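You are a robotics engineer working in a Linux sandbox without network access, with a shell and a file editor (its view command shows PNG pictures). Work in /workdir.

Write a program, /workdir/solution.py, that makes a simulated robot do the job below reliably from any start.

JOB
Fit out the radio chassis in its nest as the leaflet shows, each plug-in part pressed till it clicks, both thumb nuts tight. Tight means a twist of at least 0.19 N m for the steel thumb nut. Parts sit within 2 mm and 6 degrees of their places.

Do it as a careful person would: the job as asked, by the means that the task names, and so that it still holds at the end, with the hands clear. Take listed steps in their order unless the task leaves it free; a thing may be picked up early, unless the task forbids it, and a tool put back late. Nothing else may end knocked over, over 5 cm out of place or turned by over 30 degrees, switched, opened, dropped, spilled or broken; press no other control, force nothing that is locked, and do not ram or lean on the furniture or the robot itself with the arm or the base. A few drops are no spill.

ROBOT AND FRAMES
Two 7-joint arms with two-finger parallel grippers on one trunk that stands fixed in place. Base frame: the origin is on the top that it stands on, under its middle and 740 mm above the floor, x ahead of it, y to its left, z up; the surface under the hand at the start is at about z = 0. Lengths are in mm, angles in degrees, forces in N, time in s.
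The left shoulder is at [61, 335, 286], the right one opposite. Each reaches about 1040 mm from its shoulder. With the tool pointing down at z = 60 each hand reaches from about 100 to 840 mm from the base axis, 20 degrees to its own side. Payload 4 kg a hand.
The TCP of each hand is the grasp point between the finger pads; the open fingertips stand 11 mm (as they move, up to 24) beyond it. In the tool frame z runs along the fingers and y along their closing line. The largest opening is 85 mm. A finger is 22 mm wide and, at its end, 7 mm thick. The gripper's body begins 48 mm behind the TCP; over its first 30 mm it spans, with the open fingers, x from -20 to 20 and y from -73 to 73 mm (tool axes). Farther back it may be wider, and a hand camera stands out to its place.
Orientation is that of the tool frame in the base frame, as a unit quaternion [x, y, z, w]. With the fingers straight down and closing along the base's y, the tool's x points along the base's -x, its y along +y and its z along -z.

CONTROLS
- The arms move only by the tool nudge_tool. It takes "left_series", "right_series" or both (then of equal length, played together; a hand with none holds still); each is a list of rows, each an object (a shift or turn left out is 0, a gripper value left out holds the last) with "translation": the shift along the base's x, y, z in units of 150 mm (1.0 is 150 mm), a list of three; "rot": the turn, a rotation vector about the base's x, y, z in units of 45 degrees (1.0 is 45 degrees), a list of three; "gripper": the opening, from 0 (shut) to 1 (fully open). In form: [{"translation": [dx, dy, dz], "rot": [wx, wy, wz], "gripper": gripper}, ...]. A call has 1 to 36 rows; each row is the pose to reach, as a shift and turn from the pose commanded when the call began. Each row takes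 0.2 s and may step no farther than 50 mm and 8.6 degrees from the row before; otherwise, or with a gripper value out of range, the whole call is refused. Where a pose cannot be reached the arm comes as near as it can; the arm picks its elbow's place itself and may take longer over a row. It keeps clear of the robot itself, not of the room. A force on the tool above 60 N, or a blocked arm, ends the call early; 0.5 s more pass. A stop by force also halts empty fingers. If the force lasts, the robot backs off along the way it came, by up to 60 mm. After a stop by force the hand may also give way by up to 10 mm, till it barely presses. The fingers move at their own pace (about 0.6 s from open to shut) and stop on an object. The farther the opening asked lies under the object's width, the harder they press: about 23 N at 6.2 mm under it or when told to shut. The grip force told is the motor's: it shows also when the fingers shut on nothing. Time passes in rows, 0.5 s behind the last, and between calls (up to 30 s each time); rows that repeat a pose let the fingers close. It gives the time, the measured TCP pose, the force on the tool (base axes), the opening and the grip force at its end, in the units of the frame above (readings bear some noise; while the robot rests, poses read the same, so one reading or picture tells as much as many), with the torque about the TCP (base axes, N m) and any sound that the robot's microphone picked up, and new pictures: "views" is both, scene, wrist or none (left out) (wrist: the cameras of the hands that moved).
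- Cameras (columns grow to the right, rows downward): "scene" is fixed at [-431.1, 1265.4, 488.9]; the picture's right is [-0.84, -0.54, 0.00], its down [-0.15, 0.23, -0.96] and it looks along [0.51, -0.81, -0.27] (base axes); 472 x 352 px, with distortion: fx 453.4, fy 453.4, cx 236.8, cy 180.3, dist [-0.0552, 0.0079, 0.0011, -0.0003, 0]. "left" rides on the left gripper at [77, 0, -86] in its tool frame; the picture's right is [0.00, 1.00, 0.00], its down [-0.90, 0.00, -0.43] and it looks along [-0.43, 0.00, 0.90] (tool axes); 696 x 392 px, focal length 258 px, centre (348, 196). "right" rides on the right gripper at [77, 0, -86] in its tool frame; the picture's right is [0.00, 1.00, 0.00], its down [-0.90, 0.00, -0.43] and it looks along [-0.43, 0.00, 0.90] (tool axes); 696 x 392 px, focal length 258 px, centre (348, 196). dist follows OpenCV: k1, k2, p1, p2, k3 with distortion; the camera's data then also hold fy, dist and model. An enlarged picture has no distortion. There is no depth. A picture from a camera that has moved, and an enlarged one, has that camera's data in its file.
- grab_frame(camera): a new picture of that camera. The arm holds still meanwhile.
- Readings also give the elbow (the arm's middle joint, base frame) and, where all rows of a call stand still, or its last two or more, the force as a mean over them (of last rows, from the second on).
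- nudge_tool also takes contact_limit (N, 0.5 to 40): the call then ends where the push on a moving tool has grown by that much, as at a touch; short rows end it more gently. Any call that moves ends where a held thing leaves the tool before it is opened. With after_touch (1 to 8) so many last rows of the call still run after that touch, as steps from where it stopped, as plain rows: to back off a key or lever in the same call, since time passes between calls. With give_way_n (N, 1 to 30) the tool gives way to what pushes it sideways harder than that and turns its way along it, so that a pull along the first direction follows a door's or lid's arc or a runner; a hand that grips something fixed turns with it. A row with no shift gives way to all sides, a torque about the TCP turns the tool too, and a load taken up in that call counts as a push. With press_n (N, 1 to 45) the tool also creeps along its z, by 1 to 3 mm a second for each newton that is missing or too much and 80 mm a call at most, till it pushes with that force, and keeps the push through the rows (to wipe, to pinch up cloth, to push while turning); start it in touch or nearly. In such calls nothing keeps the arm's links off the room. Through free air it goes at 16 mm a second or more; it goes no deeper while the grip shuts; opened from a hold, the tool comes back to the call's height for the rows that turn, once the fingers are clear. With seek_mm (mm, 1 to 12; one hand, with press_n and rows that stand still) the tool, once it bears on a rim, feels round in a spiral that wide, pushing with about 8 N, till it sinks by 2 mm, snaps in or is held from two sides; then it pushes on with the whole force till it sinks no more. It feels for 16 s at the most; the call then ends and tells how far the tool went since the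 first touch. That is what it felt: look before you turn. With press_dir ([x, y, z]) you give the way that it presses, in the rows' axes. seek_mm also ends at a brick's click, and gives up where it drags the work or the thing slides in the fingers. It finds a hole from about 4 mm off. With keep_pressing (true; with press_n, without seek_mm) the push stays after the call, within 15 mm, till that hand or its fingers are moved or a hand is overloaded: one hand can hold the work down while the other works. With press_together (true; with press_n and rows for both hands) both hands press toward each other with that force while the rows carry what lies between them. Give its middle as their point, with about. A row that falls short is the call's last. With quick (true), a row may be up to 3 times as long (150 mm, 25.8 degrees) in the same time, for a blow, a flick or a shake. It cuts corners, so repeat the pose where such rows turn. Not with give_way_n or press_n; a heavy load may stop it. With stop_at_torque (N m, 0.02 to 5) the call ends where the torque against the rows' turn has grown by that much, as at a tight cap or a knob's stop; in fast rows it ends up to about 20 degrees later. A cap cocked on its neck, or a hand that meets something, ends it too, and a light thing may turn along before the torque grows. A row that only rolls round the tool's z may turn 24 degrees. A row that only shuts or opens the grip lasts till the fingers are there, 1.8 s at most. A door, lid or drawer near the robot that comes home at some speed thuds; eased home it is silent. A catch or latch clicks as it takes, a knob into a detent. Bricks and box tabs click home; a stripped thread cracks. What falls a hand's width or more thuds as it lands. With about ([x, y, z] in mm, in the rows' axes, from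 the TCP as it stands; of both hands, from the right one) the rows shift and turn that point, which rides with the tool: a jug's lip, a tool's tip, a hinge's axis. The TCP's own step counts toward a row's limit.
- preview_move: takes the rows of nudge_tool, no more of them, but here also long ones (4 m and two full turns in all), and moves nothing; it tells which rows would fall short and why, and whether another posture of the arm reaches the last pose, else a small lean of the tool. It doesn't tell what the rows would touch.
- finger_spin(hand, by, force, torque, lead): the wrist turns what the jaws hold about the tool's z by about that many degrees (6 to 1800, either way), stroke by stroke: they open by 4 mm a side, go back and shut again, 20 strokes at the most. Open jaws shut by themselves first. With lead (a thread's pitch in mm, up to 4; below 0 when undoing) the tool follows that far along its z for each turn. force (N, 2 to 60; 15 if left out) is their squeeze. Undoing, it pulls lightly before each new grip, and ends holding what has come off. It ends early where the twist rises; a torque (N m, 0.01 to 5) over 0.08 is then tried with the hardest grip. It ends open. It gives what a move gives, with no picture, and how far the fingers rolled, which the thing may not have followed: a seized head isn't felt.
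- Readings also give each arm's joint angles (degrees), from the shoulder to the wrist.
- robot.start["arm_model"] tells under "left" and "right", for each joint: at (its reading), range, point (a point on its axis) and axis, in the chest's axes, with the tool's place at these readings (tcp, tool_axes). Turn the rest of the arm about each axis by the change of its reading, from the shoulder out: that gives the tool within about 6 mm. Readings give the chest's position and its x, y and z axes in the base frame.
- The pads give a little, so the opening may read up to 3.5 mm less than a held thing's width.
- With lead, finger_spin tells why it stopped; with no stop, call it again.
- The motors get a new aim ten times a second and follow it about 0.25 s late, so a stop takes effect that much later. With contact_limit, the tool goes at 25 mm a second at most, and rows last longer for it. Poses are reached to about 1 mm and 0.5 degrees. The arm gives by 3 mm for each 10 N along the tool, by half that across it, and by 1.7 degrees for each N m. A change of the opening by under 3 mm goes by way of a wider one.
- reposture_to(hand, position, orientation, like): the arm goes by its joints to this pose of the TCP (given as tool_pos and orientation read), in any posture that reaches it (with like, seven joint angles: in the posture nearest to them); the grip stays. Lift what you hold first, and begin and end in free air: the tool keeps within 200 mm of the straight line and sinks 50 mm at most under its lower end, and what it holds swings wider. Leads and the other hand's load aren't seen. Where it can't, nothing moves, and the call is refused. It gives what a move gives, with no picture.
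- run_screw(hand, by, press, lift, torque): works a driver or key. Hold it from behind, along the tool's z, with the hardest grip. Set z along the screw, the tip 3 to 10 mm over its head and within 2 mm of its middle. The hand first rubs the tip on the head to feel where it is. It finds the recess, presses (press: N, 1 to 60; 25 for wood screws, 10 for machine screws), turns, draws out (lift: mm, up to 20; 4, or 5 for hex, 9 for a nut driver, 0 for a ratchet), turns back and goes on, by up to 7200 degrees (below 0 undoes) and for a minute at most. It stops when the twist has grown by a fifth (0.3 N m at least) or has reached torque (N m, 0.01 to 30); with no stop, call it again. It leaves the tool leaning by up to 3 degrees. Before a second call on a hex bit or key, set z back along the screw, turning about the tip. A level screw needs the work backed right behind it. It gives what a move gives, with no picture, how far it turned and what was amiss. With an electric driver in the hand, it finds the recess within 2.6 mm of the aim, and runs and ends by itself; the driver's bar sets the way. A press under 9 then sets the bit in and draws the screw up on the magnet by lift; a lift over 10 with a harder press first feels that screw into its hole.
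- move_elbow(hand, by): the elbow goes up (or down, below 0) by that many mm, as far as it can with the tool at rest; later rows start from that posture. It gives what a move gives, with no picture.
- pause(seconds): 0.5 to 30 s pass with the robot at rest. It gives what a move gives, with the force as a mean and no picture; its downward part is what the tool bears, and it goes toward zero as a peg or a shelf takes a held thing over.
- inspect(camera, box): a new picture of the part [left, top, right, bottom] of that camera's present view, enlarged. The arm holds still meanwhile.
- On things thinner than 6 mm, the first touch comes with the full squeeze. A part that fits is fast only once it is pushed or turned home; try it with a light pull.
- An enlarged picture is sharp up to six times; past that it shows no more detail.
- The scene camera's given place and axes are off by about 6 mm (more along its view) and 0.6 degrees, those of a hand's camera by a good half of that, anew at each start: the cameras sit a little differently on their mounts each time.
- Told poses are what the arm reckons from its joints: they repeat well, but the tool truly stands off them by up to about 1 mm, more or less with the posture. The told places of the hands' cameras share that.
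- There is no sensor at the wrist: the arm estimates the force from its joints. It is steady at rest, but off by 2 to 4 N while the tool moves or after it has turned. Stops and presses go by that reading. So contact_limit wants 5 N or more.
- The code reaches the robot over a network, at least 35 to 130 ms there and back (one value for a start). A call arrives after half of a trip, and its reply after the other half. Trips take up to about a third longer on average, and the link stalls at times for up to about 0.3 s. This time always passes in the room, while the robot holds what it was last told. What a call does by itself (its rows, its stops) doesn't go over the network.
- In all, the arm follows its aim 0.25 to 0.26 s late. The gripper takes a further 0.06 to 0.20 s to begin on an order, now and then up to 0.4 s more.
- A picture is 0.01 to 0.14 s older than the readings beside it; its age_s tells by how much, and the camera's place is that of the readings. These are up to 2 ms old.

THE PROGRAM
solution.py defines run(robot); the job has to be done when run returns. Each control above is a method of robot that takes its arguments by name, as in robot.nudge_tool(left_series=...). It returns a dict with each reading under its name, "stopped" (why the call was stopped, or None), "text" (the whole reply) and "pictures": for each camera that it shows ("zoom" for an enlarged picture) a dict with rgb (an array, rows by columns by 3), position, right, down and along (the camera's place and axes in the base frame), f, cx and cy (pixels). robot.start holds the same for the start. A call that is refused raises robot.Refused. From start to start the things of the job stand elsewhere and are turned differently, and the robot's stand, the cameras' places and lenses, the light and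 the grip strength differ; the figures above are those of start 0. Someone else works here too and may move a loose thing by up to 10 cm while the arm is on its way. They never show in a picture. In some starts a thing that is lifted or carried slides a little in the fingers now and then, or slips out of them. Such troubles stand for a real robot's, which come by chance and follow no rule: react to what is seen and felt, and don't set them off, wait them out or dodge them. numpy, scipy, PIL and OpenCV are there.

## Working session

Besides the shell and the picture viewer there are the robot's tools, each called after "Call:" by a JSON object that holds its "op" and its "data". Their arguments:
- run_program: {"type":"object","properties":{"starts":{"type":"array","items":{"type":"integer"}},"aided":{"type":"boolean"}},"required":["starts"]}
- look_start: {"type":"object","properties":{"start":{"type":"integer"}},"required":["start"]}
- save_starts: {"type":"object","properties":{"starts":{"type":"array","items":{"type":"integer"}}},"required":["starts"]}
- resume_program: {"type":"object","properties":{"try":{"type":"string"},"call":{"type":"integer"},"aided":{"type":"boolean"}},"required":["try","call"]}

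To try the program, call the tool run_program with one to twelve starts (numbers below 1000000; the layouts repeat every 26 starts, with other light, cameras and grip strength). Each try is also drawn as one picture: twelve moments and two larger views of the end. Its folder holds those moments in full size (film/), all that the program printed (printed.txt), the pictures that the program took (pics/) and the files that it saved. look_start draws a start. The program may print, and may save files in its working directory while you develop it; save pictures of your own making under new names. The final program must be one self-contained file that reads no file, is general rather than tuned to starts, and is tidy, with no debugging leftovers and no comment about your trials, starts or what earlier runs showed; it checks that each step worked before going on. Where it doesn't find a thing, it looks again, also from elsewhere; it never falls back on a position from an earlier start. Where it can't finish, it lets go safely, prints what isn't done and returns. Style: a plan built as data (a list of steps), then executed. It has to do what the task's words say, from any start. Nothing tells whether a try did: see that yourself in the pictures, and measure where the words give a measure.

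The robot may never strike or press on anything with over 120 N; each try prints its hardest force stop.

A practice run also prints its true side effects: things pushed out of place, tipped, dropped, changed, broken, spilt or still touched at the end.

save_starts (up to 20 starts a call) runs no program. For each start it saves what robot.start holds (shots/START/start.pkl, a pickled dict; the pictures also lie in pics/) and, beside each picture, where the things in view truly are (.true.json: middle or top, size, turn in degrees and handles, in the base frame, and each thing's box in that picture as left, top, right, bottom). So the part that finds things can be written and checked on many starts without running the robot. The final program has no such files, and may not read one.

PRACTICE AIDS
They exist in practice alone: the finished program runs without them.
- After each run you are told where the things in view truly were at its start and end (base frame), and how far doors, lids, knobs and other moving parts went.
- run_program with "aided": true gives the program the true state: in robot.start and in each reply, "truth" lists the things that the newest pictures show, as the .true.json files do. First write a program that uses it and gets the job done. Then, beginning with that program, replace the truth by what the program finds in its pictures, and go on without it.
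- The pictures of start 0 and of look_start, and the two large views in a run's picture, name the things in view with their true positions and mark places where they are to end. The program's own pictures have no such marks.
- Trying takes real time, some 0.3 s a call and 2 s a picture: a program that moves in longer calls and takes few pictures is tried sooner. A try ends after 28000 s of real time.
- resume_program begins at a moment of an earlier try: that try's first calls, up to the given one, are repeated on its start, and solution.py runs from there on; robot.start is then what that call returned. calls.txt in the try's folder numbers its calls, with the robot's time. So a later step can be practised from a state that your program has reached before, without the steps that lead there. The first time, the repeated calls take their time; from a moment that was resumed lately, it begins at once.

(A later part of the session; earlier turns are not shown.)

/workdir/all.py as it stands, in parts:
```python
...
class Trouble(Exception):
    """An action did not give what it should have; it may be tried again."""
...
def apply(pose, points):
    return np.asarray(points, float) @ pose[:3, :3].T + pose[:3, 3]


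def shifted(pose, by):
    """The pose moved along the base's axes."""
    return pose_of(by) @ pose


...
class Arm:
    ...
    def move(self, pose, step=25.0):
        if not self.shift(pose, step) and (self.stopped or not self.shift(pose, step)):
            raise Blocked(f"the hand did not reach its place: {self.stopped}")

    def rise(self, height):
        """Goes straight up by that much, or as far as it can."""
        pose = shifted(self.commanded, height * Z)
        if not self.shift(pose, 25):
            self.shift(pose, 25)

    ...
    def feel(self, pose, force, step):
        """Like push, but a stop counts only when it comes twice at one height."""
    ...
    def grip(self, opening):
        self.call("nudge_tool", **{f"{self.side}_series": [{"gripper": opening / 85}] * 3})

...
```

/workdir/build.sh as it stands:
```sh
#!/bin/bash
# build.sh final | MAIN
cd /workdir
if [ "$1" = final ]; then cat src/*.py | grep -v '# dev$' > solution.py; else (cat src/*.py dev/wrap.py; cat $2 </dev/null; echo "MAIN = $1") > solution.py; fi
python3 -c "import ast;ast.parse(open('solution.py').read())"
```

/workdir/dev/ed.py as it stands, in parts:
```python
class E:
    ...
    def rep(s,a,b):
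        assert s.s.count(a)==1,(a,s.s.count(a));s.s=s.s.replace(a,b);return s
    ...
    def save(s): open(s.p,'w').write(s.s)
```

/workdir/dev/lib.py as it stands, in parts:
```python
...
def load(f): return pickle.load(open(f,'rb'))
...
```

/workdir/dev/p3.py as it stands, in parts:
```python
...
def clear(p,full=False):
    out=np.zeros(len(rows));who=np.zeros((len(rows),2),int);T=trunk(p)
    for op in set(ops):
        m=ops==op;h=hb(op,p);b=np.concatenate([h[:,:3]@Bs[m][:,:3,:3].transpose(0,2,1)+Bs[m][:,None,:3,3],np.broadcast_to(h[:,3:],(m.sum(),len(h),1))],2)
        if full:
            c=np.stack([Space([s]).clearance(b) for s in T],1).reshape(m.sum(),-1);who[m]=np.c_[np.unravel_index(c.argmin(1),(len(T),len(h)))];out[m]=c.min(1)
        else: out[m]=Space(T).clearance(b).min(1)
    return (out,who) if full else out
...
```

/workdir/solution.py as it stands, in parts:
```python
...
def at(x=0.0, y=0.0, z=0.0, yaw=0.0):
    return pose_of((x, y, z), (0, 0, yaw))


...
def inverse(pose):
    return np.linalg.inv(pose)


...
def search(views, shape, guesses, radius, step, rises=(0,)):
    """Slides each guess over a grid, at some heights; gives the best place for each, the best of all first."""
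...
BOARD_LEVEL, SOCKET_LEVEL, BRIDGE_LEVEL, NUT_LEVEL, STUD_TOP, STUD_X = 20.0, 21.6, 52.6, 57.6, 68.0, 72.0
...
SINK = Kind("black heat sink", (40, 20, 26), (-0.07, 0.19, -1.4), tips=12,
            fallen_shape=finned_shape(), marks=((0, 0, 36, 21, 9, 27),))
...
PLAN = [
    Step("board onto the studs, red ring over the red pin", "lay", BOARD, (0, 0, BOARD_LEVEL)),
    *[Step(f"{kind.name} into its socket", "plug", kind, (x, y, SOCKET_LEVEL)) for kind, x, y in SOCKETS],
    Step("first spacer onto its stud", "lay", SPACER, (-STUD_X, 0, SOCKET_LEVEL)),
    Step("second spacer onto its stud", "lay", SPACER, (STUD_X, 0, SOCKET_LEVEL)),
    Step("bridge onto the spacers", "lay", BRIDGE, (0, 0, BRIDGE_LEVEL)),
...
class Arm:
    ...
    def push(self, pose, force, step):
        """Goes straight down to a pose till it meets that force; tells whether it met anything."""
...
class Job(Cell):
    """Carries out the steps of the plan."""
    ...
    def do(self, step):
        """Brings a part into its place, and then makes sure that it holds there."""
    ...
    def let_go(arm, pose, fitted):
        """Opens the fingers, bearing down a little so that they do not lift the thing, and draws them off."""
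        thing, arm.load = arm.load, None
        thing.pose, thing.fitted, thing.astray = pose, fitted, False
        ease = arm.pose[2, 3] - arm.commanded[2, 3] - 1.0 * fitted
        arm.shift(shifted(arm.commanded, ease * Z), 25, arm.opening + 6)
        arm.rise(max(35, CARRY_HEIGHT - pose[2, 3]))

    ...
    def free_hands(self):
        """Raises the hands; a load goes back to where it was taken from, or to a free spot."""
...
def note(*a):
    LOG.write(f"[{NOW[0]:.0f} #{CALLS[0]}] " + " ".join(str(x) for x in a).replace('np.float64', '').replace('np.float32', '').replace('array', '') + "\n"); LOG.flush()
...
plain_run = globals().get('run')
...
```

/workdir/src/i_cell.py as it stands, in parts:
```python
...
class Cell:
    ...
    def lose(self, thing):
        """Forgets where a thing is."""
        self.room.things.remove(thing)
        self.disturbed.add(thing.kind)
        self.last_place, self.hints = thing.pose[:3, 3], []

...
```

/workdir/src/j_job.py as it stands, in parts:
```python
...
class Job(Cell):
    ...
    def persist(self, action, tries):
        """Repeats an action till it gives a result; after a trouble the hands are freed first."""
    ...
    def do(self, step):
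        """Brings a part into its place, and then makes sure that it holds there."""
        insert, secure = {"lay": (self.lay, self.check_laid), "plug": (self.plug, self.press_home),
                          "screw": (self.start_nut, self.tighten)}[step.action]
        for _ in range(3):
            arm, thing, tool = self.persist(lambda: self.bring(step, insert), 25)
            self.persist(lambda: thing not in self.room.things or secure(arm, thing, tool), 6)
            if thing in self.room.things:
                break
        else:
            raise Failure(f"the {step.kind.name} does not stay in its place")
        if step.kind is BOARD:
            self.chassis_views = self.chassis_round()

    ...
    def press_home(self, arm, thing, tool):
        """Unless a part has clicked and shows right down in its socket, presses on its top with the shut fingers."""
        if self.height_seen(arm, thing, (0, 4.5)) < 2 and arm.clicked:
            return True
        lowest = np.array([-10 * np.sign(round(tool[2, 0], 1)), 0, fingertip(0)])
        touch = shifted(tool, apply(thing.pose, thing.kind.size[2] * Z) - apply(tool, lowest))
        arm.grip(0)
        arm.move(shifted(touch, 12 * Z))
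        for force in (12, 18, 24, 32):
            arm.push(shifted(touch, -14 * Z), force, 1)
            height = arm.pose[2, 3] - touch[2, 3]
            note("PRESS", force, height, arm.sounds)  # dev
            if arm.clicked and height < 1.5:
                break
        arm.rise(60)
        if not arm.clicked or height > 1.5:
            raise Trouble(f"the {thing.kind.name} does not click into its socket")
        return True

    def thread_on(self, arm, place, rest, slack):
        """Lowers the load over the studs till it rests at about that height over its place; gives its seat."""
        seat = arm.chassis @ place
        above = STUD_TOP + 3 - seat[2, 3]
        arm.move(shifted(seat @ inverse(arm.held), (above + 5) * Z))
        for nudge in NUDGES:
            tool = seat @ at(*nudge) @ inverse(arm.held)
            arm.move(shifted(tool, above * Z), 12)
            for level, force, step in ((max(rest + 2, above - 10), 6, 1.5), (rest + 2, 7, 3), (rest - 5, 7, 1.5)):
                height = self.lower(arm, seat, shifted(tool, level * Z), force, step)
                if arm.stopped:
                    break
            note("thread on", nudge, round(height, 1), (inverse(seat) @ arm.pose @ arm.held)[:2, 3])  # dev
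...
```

View /workdir/pics/m.png

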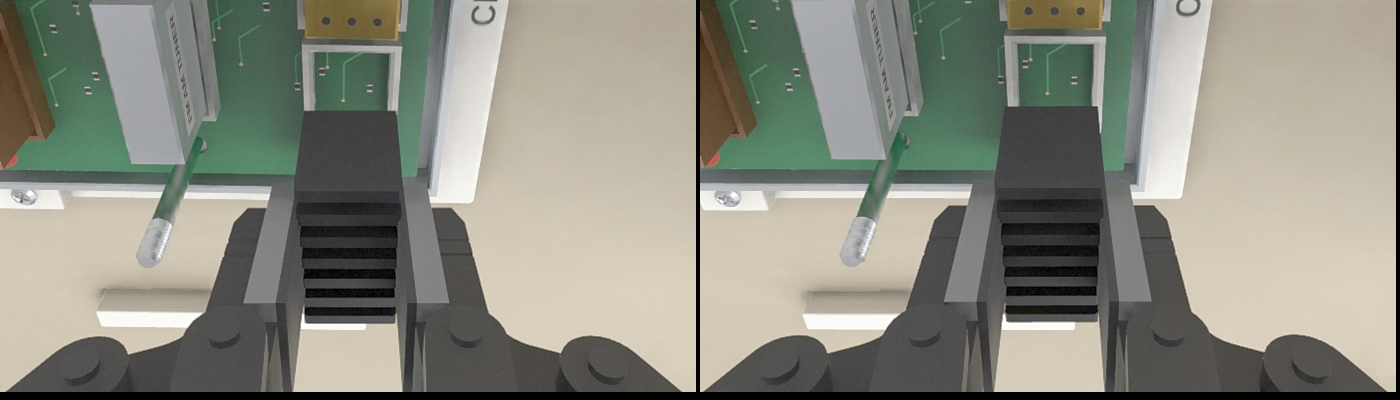

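```bash
cd /workdir; grep -l "right down" runs/*/printed.txt runs/*/log.txt | head; sed -n '/^class Grasp/,$p' src/f_ways.py; grep -n "class Room" -A62 src/*.py | cut -d- -f3- ; cat dev/hooks.py | head -80
```

```text
runs/025_start104/printed.txt
runs/025_start104/log.txt
runs/025_start105/log.txt
runs/025_start106/log.txt
runs/025_start126/log.txt
class Grasp:
    """The tool's pose in a thing's frame, the thing's width between the fingers, and which way up it is put down."""
    pose: np.ndarray
    width: float
    up: np.ndarray
    price: float = 0.0
    play: float = 12.0      # by how much the fingers open wider than the thing


def grasp_from_above(kind, turn, pitch, lowest):
    """The grasp on an upright thing, turned about its axis and pitched about the fingers' closing line."""
    x, y, length, width, _, high = kind.blocks[-1]
    width = length if turn % 180 else width
    tips = max(kind.tips, lowest + 1.5 + 11 * abs(np.sin(np.radians(pitch))))
    middle = (high - tips) / 2
    pose = at(x, y, tips + middle * np.cos(np.radians(pitch)), turn) @ DOWN @ pose_of(turn=pitch * Y)
    return Grasp(pose @ at(z=middle - fingertip(width)), width, Z, 0.2 * abs(pitch) + 0.005 * pitch ** 2)


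def grasps_across(kind, closing, approach, ups):
    """Grasps along a direction in the thing, first those with most hold whose tips clear the bench in both rests."""
    x, y, length, width, low, high = kind.blocks[-1]
    middle, across = np.array([x, y, (low + high) / 2]), np.cross(closing, approach)
    half = np.array([length, 3 if kind.round else width, high - low]) / 2
    lines = [[0] if closing[k] else np.linspace(-h, h, 21) for k, h in enumerate(half)]
    face = np.array(list(itertools.product(*lines)))
    tips = np.array([a * across + b * approach for a in np.arange(-14, 14.1) for b in np.arange(-14, 16.1, 0.5)])
    clear = np.all([(middle + tips + end * across) @ up >= (kind.hull @ up).min() + 1.3
                    for end in (11, -11) for up in ups], 0)
    beside = (face @ across)[None] - (tips @ across)[:, None]
    behind = (tips @ approach)[:, None] - (face @ approach)[None]
    hold = clear * ((abs(beside) < 11) & (behind > 0) & (behind < 20)).mean(1) - 0.002 * np.linalg.norm(tips, axis=1)
    width, turned = 2 * half @ abs(closing), np.eye(4)
    turned[:3, :3] = np.stack([across, closing, approach], 1)
    for k in np.argsort(-hold, kind="stable"):
        yield Grasp(shifted(turned, middle + tips[k] - fingertip(width) * approach), width, ups[1],
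                    1 / max(0.001, hold[k]))


def level_grasps(kind, up, pitches):
    """For each closing line and pitch, the grasps with which a thing can be put down with that direction up."""
    closings = [s * axis for axis in ((X,) if kind.round else (X, Y, Z)) for s in (1, -1) if axis @ up == 0]
    return [grasps_across(kind, closing, apply(pose_of(turn=pitch * closing), -up), (up, up))
            for closing in closings for pitch in pitches]


def shifting_grasps(kind, up):
    """Grasps for putting a thing down elsewhere, the same way up."""
    pitches = (0, 10, -10, 20, -20, 30, -30, 40, -40, 50, -50)
    if up[2] == 1:
        turns = range(0, 360, 180 if kind.size[0] > 60 else min(90, kind.symmetry))
        return [grasp_from_above(kind, turn, pitch, kind.rim if kind.size[0] > 60 else 0.5)
                for pitch in pitches for turn in turns]
    grasps = map(next, level_grasps(kind, up, pitches[:7]))
    return [replace(grasp, price=grasp.price + 0.3 * tilt_of(kind.resting(up) @ grasp.pose)) for grasp in grasps]


def righting_grasps(kind, up):
    """Grasps for turning a fallen thing upright, or from its head onto its side; the camera must stay off the bench."""
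    after = Y if up[2] == -1 else Z
    axis, angle, grasps = unit(np.cross(up, after)), np.degrees(np.arccos(up @ after)), []
    for share, side in itertools.product((0.3, 0.4, 0.5, 0.6, 0.7), (1, -1)):
        grasp = next(grasps_across(kind, side * axis, apply(pose_of(turn=share * angle * axis), -up), (up, after)))
        camera_up = [grasp.pose[:3, 0] @ way for way in (up, after)]
        if min(camera_up) > -0.72:
            grasps.append(replace(grasp, price=grasp.price + 20 * abs(share - 0.55) + 12 * (camera_up[0] < 0)))
    return grasps


def rescuing_grasps(kind, pose, space):
    """Grasps for a thing that lies anyhow among others, with room for the fingers between them."""
    up, grasps = kind.up_at(pose), []
    for options in level_grasps(kind, up, (0, 15, -15, 30, -30, 45, -45)):
        firm = list(itertools.takewhile(lambda grasp: grasp.price < 12, options))[::5]
        for spin, play in itertools.product(range(0, 180, 30) if kind.period(up) == 30 else [0], (12, 8, 5)):
            spun = (replace(grasp, pose=at(yaw=spin) @ grasp.pose, play=play) for grasp in firm)
            for grasp in spun:
                tool = pose @ grasp.pose
                if tilt_of(tool) > 50 or abs(tool[2, 1]) > 0.6:
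                    break
                if space.distance(apply(tool, finger_points(grasp.width, grasp.width + play))).min() > 0.8:
                    tilts = tilt_of(tool) + tilt_of(kind.resting(up) @ grasp.pose)
                    price = 3 * grasp.price + 0.1 * (12 - play) ** 2 + 0.2 * tilts + 10 * abs(tool[2, 1])
                    grasps.append(replace(grasp, price=price))
                    break
    return grasps


def way_in(tool):
    """The pose from which the open fingers go down on both sides of a thing."""
    return shifted(tool, 22 * unit(Z - tool[:3, 1] * tool[2, 1]))


@dataclass(eq=False)
class Transfer:
    """How one arm takes a thing and brings it to a goal: its place in the chassis if final, else one on the bench."""
    cost: float
    thing: Thing = None
    start: np.ndarray = None
    grasp: Grasp = None
    take: Station = None
    goal: np.ndarray = None
    leave: Station = None
    final: bool = False


IMPOSSIBLE = Transfer(np.inf)


def cheapest(transfers):
    return min([IMPOSSIBLE, *transfers], key=lambda transfer: transfer.cost)


class Planner:
    """Chooses the arm, the grasp and the postures for moving one thing."""

    def __init__(self, room, thing, shunned, postures):
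        self.thing, self.kind, self.shunned, self.postures = thing, thing.kind, shunned, postures
        self.space, self.sight = Space(room.solids(without=thing)), Space(room.uprights()[-2:])
        self.fittings = []

    def station(self, side, poses, opening):
        station = station_for(side, poses, hand_balls(opening), self.space)
        if station:
            station.cost += sum(25 * np.exp(-(np.abs(other.joints[0] - station.joints[0]).max() / 20) ** 2)
                                for other in self.shunned if other.side == side)
        return station

    def taking(self, side, pose, grasp):
        """The station for a take: the poses to look from, to pause in, to grip in and to lift to."""
        tool = pose @ grasp.pose
        look = tool @ at(z=-LOOK_BACK)
        if self.sight.in_sight((look @ CAMERA)[:3, 3], apply(pose, self.kind.outer()[1::2] * [0.5, 0.5, 1])).all():
            lifted = shifted(look, (CARRY_HEIGHT + tool[2, 3] - look[2, 3]) * Z)
            station = self.station(side, [look, way_in(tool), tool, lifted], grasp.width + grasp.play)
            if station:
                station.cost += travel_price(self.postures[side], station.joints[0])
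            return station

    def leaving(self, side, goal, grasp, spinning=False):
        """The station for putting down: the poses over the goal and at it, with room to turn a nut if need be."""
        tool = goal @ grasp.pose
        station = self.station(side, [shifted(tool, max(35, CARRY_HEIGHT - goal[2, 3]) * Z), tool], grasp.width + 6)
        if station and spinning:
            joints = [np.r_[station.joints[1, :6], roll] for roll in range(-180, 180, 15)]
            clear = self.space.clearance(body_balls(side, joints, station.hand[:5]))[:, ARM_BALLS:].min()
            station.cost += 3 * max(0, 10 - clear)
            station.cost += 0.2 * max(0, JOINT_SIGN[side][6] * station.joints[1, 6] - 50)
        return station

    def plan(self, goal, spinning, spots):
        """The best next transfer toward the goal, if need be by way of one of some free spots on the bench."""
        kind, pose = self.kind, self.thing.pose
        for pitch, side in itertools.product((0,) if spinning else (0, 8, -8, 16, -16, 24, -24), SHOULDER):
            grasps = {turn: grasp_from_above(kind, turn, pitch, kind.rim)
                      for turn in range(0, 360, min(180, kind.symmetry))}
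            leaves = {turn: self.leaving(side, goal, grasp, spinning) for turn, grasp in grasps.items()}
            if any(leaves.values()):
                self.fittings.append((0.4 * abs(pitch) + 0.04 * pitch ** 2, side, goal, grasps, leaves))
        if not self.fittings:
            return IMPOSSIBLE
        up, best = kind.up_at(pose), IMPOSSIBLE
        if not self.thing.astray or len(kind.ups) == 1:
            best = self.next_lift(pose) if up[2] == 1 else self.way_round(righting_grasps(kind, up), spots, np.inf)
            if best.cost > (30 if best.final else 90):
                shifts = [replace(grasp, price=grasp.price + 20) for grasp in shifting_grasps(kind, up)]
                best = cheapest([best, self.way_round(shifts, spots, best.cost - 5)])
        if best is IMPOSSIBLE and len(kind.ups) > 1:
            best = self.way_round(rescuing_grasps(kind, pose, self.space), spots, np.inf)
        return best

    def way_round(self, grasps, spots, worth):
        """A transfer to the bench that begins with either arm's easiest lift, if that costs less than it is worth."""
        lifts = sorted((self.easiest_lift(self.thing.pose, grasps, [side]) for side in SHOULDER),
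                       key=lambda lift: lift.cost)
        transfers = (self.via_bench(lift, spots) for lift in lifts if lift.cost < worth)
        return next((transfer for transfer in transfers if transfer.take), IMPOSSIBLE)

    def next_lift(self, pose):
        """The lift that rights the thing at that pose, or the transfer that fits it if it is upright."""
        if (up := self.kind.up_at(pose))[2] < 1:
            return self.easiest_lift(pose, righting_grasps(self.kind, up), SHOULDER)
        best = IMPOSSIBLE
        for price, side, goal, grasps, leaves in self.fittings:
            takes = {turn: self.taking(side, pose, grasp) for turn, grasp in grasps.items() if price < best.cost}
            for a, b in itertools.product(takes, leaves):
                if takes[a] and leaves[b] and (b - a) % self.kind.symmetry == 0:
                    take, leave, turned = takes[a], leaves[b], goal @ at(yaw=b - a)
                    cost = price + take.cost + leave.cost + travel_price(take.joints[-1], leave.joints[0])
                    best = cheapest([best, Transfer(cost, self.thing, pose, grasps[a], take, turned, leave, True)])
        return best

    def easiest_lift(self, pose, grasps, sides):
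        best, likes = IMPOSSIBLE, [pose]
        if pose[2, 2] < -0.9 and not self.thing.astray:
            likes = [pose @ at(yaw=turn) for turn in range(0, 360, self.kind.symmetry)]
        for grasp, side, like in itertools.product(sorted(grasps, key=lambda grasp: grasp.price), sides, likes):
            take = grasp.price < best.cost and self.taking(side, like, grasp)
            if take:
                best = cheapest([best, Transfer(grasp.price + take.cost, self.thing, like, grasp, take)])
        return best

    def via_bench(self, lift, spots):
        """Ends a lift at the spot and turn from which the thing is easiest to take on."""
        best = IMPOSSIBLE
        for spot, yaw in itertools.product(spots, range(0, 360, 45)):
            rest = at(*spot[:2], 0, yaw) @ self.kind.resting(lift.grasp.up)
            leave = lift.cost < best.cost - 15 and self.leaving(lift.take.side, rest, lift.grasp)
            if leave and lift.cost + leave.cost < best.cost - 15:
                cost = lift.cost + leave.cost + travel_price(lift.take.joints[-1], leave.joints[0])
                best = cheapest([best, replace(lift, cost=cost + self.next_lift(rest).cost, goal=rest, leave=leave)])
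        return best
src/e_body.py:159:class Room:
    """What is known of the bench and of all that stands on it."""

    def __init__(self, bench, leaflet):
        self.bench, self.leaflet = bench, leaflet
        self.things = []

    def uprights(self):
        """The robot's trunk and the leaflet's stand."""
        sheet = self.leaflet @ pose_of((0, -29.5, 133), (-27.1, 0, 0))
        return TRUNK + [Solid(sheet @ at(0, 25, 0), (210, 25, 149), margin=10),
                        block_solid(self.leaflet, 0, 50, 420, 100, 0, 190, 10)]

    def solids(self, without=None):
        """All that an arm may hit, apart from the other arm; walls run behind the bench and at its right end."""
        depth, width = BENCH_SIZE
        around = [block_solid(self.bench, 0, 0, 4000, 4000, -100, 0),
                  block_solid(self.bench, depth / 2 + 500, 0, 1000, 4000, 0, 2000, 20),
                  block_solid(self.bench, 0, -width / 2 - 500, 4000, 1000, 0, 2000, 20)]
        return around + self.uprights() + self.blocks(without)

    def blocks(self, without=None, sockets=True):
        """The room that the known things but one take."""
        return [block_solid(thing.pose, *block) for thing in self.things if thing is not without
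                for block in thing.kind.blocks if sockets or block not in SOCKET_BLOCKS]
import os
def hooks(robot):
    if 'truth' not in robot.start: return plain_run(robot)
    index = int(re.search(r'start(\d+)', os.getcwd()).group(1)); rng = np.random.default_rng(index); odd = []
    identify = Job.identify
    def spy(s, arm, view, blob):
        t = identify(s, arm, view, blob)
        if t is None: odd.append(view.on_plane(np.argwhere(blob)[:, ::-1].mean(0), 5))
        return t
    Job.identify = spy
    job = Job(robot); job.persist(job.prepare, 3)
    for step in [PLAN[0], *PLAN[12:16]]:
        if step.kind is BRIDGE:
            for t in job.loose(BRIDGE): t.certainty = 0.5
            spots = [p for p in odd if all(np.linalg.norm((p - t.pose[:3, 3])[:2]) > 45 for t in job.room.things) and on_bench(job.room.bench, p, 100)]
            if index % 2 and spots:
                try:
                    thing = job.locate(BRIDGE)[0]; planner = job.planner(thing)
                    transfer = planner.plan(job.chassis.pose @ at(*step.place), False, job.free_spots(thing))
                    leaves = [planner.leaving(transfer.take.side, at(*(p[:2] + rng.normal(0, 6, 2)), 30, yaw), transfer.grasp) for p in spots for yaw in range(0, 360, 30)]
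                    leave = min([l for l in leaves if l], key=lambda l: l.cost + rng.uniform(0, 3))
                    with job.working_at(transfer.take) as arm: job.take(arm, transfer)
                    job.travel(leave); arm.rise(-rng.uniform(0, 60)); arm.grip(30); arm.grip(0); job.free_hands(); arm.picture()
                    note('DROPPED', [t['centre'] for t in TRUTH[0] if t['name'] == BRIDGE.name])
                except (Trouble, ValueError) as e: note('skip', e); job.free_hands()
        if step.kind is NUT and index % 2 == 0:
            def bad(arm, place):
                del job.start_nut
                seat = arm.chassis @ place
                arm.move(shifted(seat @ inverse(arm.held), at(yaw=rng.uniform(0, 360))[:3, 0] * 11 + 14 * Z)); arm.grip(36); arm.rest()
                arm.load.pose, arm.load.fitted, arm.load, job.nut_height = seat, True, None, NUT_RISE; note('DROPPED nut')
            job.start_nut = bad
        job.do(step)
    job.free_hands(); print('done')
```

```bash
cd /workdir && grep -h -B3 -A1 "TROUBLE.*right down" runs/025_start10[456]/log.txt | cut -c1-150 | head -40; grep -h "seated" runs/0[34]*/log.txt | grep -v kept | awk '/spacer/{print "spacer",$6} /bridge/{print "bridge",$6}' | sort -k1,1 -k2,2g | awk '{a[$1]=a[$1]" "sprintf("%.1f",$2)} END{for(k in a) print k,a[k]}'; grep -n "= Kind\|Step(" -A1 src/d_parts.py | cut -c1-200 | head -70
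```

```text
[845 #457]       r nudge [ 0.   0.  42.4] g=-1 lim=None -> [292.2, 159.5, 125.4] w 17.9 F [-0.7, 0.8, -0.8] 
[845 #458] seated hold-down bridge 5.2158313745826135 0.7876448888815888 ['snap']
[845 #458]    kept 107_seated
[845 #458] TROUBLE the hold-down bridge does not lie right down
[848 #460]       l nudge [0. 0. 3.] g=-1 lim=None -> [-64.0, -133.9, 402.5] w 19.2 F [0.8, 0.4, -0.1] 
[850 #462]       r nudge [0.   0.   9.41] g=-1 lim=None -> [291.9, 159.9, 135.4] w 17.9 F [-0.9, 0.3, -0.3] 
[850 #463] seated hold-down bridge 5.1653477607525815 0.8300467147379976 ['snap']
[850 #463]    kept 108_seated
[850 #463] TROUBLE the hold-down bridge does not lie right down
[852 #465]       l nudge [0. 0. 3.] g=-1 lim=None -> [-64.1, -134.0, 406.0] w 19.2 F [0.9, -0.4, 0.4] 
[854 #467]       r nudge [-0.  0.  3.] g=-1 lim=None -> [291.8, 159.6, 137.7] w 17.9 F [-0.6, 0.8, 0.1] 
[854 #468] seated hold-down bridge 5.319376757971618 0.8111751177378623 ['snap']
[854 #468]    kept 109_seated
[854 #468] TROUBLE the hold-down bridge does not lie right down
[857 #470]       l nudge [0. 0. 3.] g=-1 lim=None -> [-64.1, -133.7, 408.8] w 19.2 F [1.1, -0.1, 0.2] 
[859 #472]       r nudge [0. 0. 3.] g=-1 lim=None -> [291.9, 159.6, 140.6] w 17.9 F [0.0, 0.5, -0.4] 
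[859 #473] seated hold-down bridge 4.816318884929032 0.8417029922424212 ['snap']
[859 #473]    kept 110_seated
[859 #473] TROUBLE the hold-down bridge does not lie right down
[862 #475]       l nudge [0. 0. 3.] g=-1 lim=None -> [-64.1, -133.9, 411.4] w 19.2 F [0.4, 0.8, 0.1] 
[864 #477]       r nudge [0. 0. 3.] g=-1 lim=None -> [291.6, 159.7, 144.0] w 17.9 F [0.5, 0.4, -0.2] 
[864 #478] seated hold-down bridge 3.812880345979245 0.82971688776139 ['snap']
[864 #478]    kept 111_seated
[864 #478] TROUBLE the hold-down bridge does not lie right down
[866 #480]       l nudge [0. 0. 3.] g=-1 lim=None -> [-64.1, -133.4, 414.7] w 19.2 F [0.6, 0.2, -0.2] 
[868 #482]       r nudge [0. 0. 3.] g=-1 lim=None -> [291.7, 159.5, 146.7] w 17.9 F [0.1, -0.1, -0.3] 
[868 #483] seated hold-down bridge 5.250057060602003 0.7891965797297884 ['snap']
[868 #483]    kept 112_seated
[868 #483] TROUBLE the hold-down bridge does not lie right down
[871 #485]       l nudge [0. 0. 3.] g=-1 lim=None -> [-64.0, -133.7, 417.6] w 19.2 F [1.2, 1.3, -1.0] 
--
[774 #456]       r nudge [ 0.   0.  42.4] g=-1 lim=None -> [292.6, 160.4, 125.6] w 18.5 F [1.1, -0.5, -0.1] 
[774 #457] seated hold-down bridge 5.9646300605797435 0.8088529837611244 ['snap']
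[774 #457]    kept 096_seated
[774 #457] TROUBLE the hold-down bridge does not lie right down
[777 #459]       l nudge [0. 0. 3.] g=-1 lim=None -> [-64.2, -133.8, 402.8] w 10.9 F [-0.2, -0.3, 1.1] 
--
[770 #419]       r nudge [ 0.   0.  42.4] g=-1 lim=None -> [291.1, 159.8, 124.9] w 18.0 F [-0.1, 0.5, -1.4] 
[770 #420] seated hold-down bridge 7.038257424153031 0.8117078091551491 ['snap']
[770 #420]    kept 085_seated
spacer  0.2 0.3 0.3 0.4 0.4 0.5 0.5 0.5 0.5 0.5 0.5 0.6 0.6 0.6 0.6 0.6 0.6 0.6 0.7 0.7 0.7 0.7 0.7 0.7 0.7 0.7 0.7 0.7 0.8 0.8 0.8 0.8 0.8 0.8 0.8 0.9 0.9 0.9 0.9 0.9 0.9 0.9 0.9 1.0 1.0 1.0 1.0 1.0 1.0 1.0 1.0 1.0 1.0 1.1 1.1 1.1 1.1 1.1 1.1 1.2 1.2 1.2 1.2 1.2 1.2 1.2 1.2 1.2 1.2 1.2 1.2 1.2 1.3 1.3 1.3 1.3 1.4 1.4 1.4 1.4 1.4 1.4 1.5 1.5 1.5 1.6 1.7 1.7 1.8 1.8 1.8 1.8 1.9 2.0 2.0 2.2
bridge  -0.2 -0.1 -0.1 -0.1 -0.1 -0.1 -0.0 -0.0 0.0 0.0 0.0 0.0 0.1 0.1 0.1 0.1 0.1 0.1 0.1 0.1 0.1 0.1 0.1 0.1 0.2 0.2 0.2 0.3 0.3 0.3 0.3 0.3 0.4 0.4 0.4 0.4 0.4 0.4 0.4 0.5 0.5 0.5 0.6 0.7 0.8 0.9
90:BROWN = Kind("brown power connector", (34, 14, 24), (0.27, -0.22, -0.95), marks=((0, 0, 31, 11, 23, 25),))
91:GREY = Kind("grey speaker connector", (28, 14, 24), (-0.05, 0.15, -0.52), marks=((0, 0, 25, 11, 23, 25),))
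92:YELLOW = Kind("yellow phone connector", (22, 14, 24), (0.13, -1.02, -0.42), marks=((0, 0, 19, 11, 23, 25),))
93:TUNER = Kind("silver tuner", (42, 13, 30), (-0.09, 0.19, 0.10), tips=16, marks=((0, 0, 28, 14, 18.8, 23),))
94:WIRELESS = Kind("blue wireless module", (28, 13, 30), (-0.41, 0.72, -0.42), tips=16,
95-                marks=((0, 0, 22.5, 14, 17.2, 24.3),))
96:CAN = Kind("gold shield can", (26, 22, 16), (0.14, -0.53, -0.28), tips=8, rim=5,
97-           marks=tuple((x, y, 2.4, 2.4, 15, 17) for x in (-8, 0, 8) for y in (-6, 0, 6)))
98:SINK = Kind("black heat sink", (40, 20, 26), (-0.07, 0.19, -1.4), tips=12,
99-            fallen_shape=finned_shape(), marks=((0, 0, 36, 21, 9, 27),))
100:RELAY = Kind("orange relay", (15, 15, 22), (0.49, -0.45, -0.30), symmetry=90, ups=(Z, Y, -Z),
101-             marks=((0, 0, 12, 16, 12, 19), (0, 0, 16, 12, 12, 19)))
102:GREEN_FUSE = Kind("green blade fuse", (19, 5, 19), (-0.72, -0.27, -0.48), marks=BLADES)
103:RED_FUSE = Kind("red blade fuse", (19, 5, 19), (0.85, 0.05, -0.55), marks=BLADES)
104:SPACER = Kind("white spacer", (14, 14, 31), (-0.07, 0.14, 0.29), tips=21, symmetry=30, ups=(Z, Y),
105-              shape=Shape(0.6).cylinder(0, 0, 14, 0, 31).bore(6.6, 0, -Z).bore(6.6, 31, Z))
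106:NUT = Kind("steel thumb nut", (25, 25, 17), (-0.07, 0.18, 0.09), tips=8.7, symmetry=30,
107-           shape=Shape(0.6).circle(0, 0, 23.4, 17).circle(0, 0, 6.5, 17, 1, outward=-1),
--
150:BRIDGE = Kind("hold-down bridge", (166, 18, 16), (-0.08, 0.18, 0.36), tips=7, rim=5, shape=bridge_shape(),
151-              blocks=((0, 0, 166, 18, 0, 5), (0, 0, 100, 12, 5, 16)), ups=(Z,))
152:BOARD = Kind("green main board", (166, 136, 24), (-0.43, -0.2, -0.73), tips=9.6, rim=3, symmetry=360,
153-             shape=board_shape(), blocks=((0, 0, 166, 136, 0, 2), *SOCKET_BLOCKS, (5, 0, 18, 20, 2, 23.6)), ups=(Z,))
154:CHASSIS = Kind("chassis", (210, 182, 25), (-0.08, 0.18, 0.2), shape=chassis_shape(),
155-               blocks=((0, 0, 210, 182, 0, 11), *CHASSIS_WALLS, *CLAMPS, *STUDS), ups=(Z,))
--
158:    Step("board onto the studs, red ring over the red pin", "lay", BOARD, (0, 0, BOARD_LEVEL)),
159:    *[Step(f"{kind.name} into its socket", "plug", kind, (x, y, SOCKET_LEVEL)) for kind, x, y in SOCKETS],
160:    Step("first spacer onto its stud", "lay", SPACER, (-STUD_X, 0, SOCKET_LEVEL)),
161:    Step("second spacer onto its stud", "lay", SPACER, (STUD_X, 0, SOCKET_LEVEL)),
162:    Step("bridge onto the spacers", "lay", BRIDGE, (0, 0, BRIDGE_LEVEL)),
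163:    Step("first thumb nut tight", "screw", NUT, (-STUD_X, 0, NUT_LEVEL)),
164:    Step("second thumb nut tight", "screw", NUT, (STUD_X, 0, NUT_LEVEL)),
165-]
```

```bash
cd /workdir && python3 - <<'E'
import sys; sys.path.insert(0,'dev')
from ed import E
E('src/j_job.py').rep("""            self.persist(lambda: thing not in self.room.things or secure(arm, thing, tool), 6)
            if thing in self.room.things:
                break
""","""            self.persist(lambda: not thing.fitted or secure(arm, thing, tool), 6)
            if thing.fitted:
                break
""").rep("""        arm.rise(60)
        if not arm.clicked or height > 1.5:
            raise Trouble(f"the {thing.kind.name} does not click into its socket")
        return True
""","""        arm.rise(60)
        if height > 1.5:
            self.take_off(arm, thing, tool)
        if not arm.clicked or height > 1.5:
            raise Trouble(f"the {thing.kind.name} does not click into its socket")
        return True

    @staticmethod
    def take_off(arm, thing, tool):
        \"\"\"Grips a part that stands askew on its socket, so that it is set down on the bench and brought anew.\"\"\"
        thing.pose, thing.fitted, thing.astray = shifted(thing.pose, 3 * Z), False, True
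        arm.grip(np.ptp(apply(arm.held, thing.kind.hull)[:, 1]) + 8)
        arm.move(shifted(tool, 30 * Z))
        if not arm.feel(shifted(tool, 3 * Z), 7, 3):
            arm.grip(0)
            arm.load = thing
""").save()
E('src/i_cell.py').rep("""        self.room.things.remove(thing)
        self.disturbed.add(thing.kind)
""","""        thing.fitted = False
        self.room.things.remove(thing)
        self.disturbed.add(thing.kind)
""").save()
E
grep -n "self.lose\|\.fitted" src/*.py | cut -c1-150; grep -n "hull" src/d_parts.py | head; grep -n "^SOCKETS" -A4 src/d_parts.py; grep -n "^class Thing" -B1 -A10 src/*.py
```

```text
src/i_cell.py:140:        if without and not without.fitted:
src/i_cell.py:171:        return [thing for thing in self.room.things if not thing.fitted and kind in (None, thing.kind)]
src/i_cell.py:175:        thing.fitted = False
src/i_cell.py:190:                    self.mistaken, self.room.things = [], [thing for thing in self.room.things if thing.fitted]
src/i_cell.py:233:        fitted = [thing.kind for thing in self.room.things if thing.fitted]
src/i_cell.py:356:        keep("wide", (views, self.chassis_views, kind.name, self.chassis.pose[:3, 3], [(t.kind.name, t.pose, t.fitted) for t in self
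src/j_job.py:41:        self.chassis.fitted = True
src/j_job.py:54:            self.persist(lambda: not thing.fitted or secure(arm, thing, tool), 6)
src/j_job.py:55:            if thing.fitted:
src/j_job.py:69:                self.lose(thing)
src/j_job.py:131:        self.lose(transfer.thing)
src/j_job.py:138:        thing.pose, thing.fitted, thing.astray = pose, fitted, False
src/j_job.py:168:                        self.lose(thing)
src/j_job.py:202:            if thing.fitted and thing.kind not in (BOARD, CHASSIS):
src/j_job.py:228:            self.lose(thing)
src/j_job.py:267:        thing.pose, thing.fitted, thing.astray = shifted(thing.pose, 3 * Z), False, True
src/j_job.py:317:                arm.load.pose, arm.load.fitted, arm.load, self.nut_height = seat, True, None, NUT_RISE
26:        self.hull = np.array([(x + i * length / 2, y + j * width / 2, z)
48:        return shifted(turned, -np.r_[self.middle(turned)[:2], (self.hull @ up).min()])
112:SOCKETS = [(BROWN, -46, 50), (GREY, 2, 50), (YELLOW, 46, 50), (TUNER, -34, 0), (WIRELESS, 37, 0), (CAN, -14, -47),
113-           (SINK, -56, -47), (RELAY, 16, -47), (RELAY, 40, -47), (GREEN_FUSE, 67, -30), (RED_FUSE, 67, -56)]
114-SOCKET_BLOCKS = [(x, y, kind.size[0] + 5.8, kind.size[1] + 5.8, 1.6, 1.6 + kind.rim) for kind, x, y in SOCKETS]
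115-
116-
src/d_parts.py-61-@dataclass(eq=False)
src/d_parts.py:62:class Thing:
src/d_parts.py-63-    kind: Kind
src/d_parts.py-64-    pose: np.ndarray
src/d_parts.py-65-    certainty: float = 1.0
src/d_parts.py-66-    fitted: bool = False
src/d_parts.py-67-    astray: bool = False        # whether it has fallen among other things, and lies there anyhow
src/d_parts.py-68-
src/d_parts.py-69-
src/d_parts.py-70-@dataclass(eq=False)
src/d_parts.py-71-class Step:
src/d_parts.py-72-    title: str
```

```bash
cd /workdir && cat > dev/askew.py <<'E'
import os
def askew(robot):
    if 'truth' not in robot.start: return plain_run(robot)
    index = int(re.search(r'start(\d+)', os.getcwd()).group(1)); rng = np.random.default_rng(index)
    job = Job(robot); job.persist(job.prepare, 3)
    plug = job.plug; todo = [False]
    def bad(arm, place):
        if not todo[0]: return plug(arm, place)
        todo[0] = False; kind = arm.load.kind
        seat = arm.chassis @ job.board_place @ at(z=-BOARD_LEVEL) @ place
        offset = (rng.choice([-1, 1]) * rng.uniform(2.2, 3), 0) if rng.random() < 0.75 else (0, rng.choice([-1, 1]) * rng.uniform(2, 2.6))
        note('FORCED', kind.name, offset)
        tool = seat @ at(*offset) @ inverse(arm.held)
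        arm.move(shifted(tool, 35 * Z)); arm.move(shifted(tool, (kind.rim + 2.5) * Z), 12); arm.sounds.clear()
        for force in (9, 14, 19, 23):
            arm.push(shifted(tool, -9 * Z), force, 1)
            if arm.clicked: break
        job.let_go(arm, seat, True)
    job.plug = bad
    for k, step in enumerate(PLAN[:12]):
        todo[0] = k > 0 and ((k + index) % 3 == 0 or step.kind is SINK and index == 250)
        job.do(step)
    job.free_hands(); print('done')
E
./build.sh askew dev/askew.py && tail -3 solution.py
```

```text
        job.do(step)
    job.free_hands(); print('done')
MAIN = askew
```

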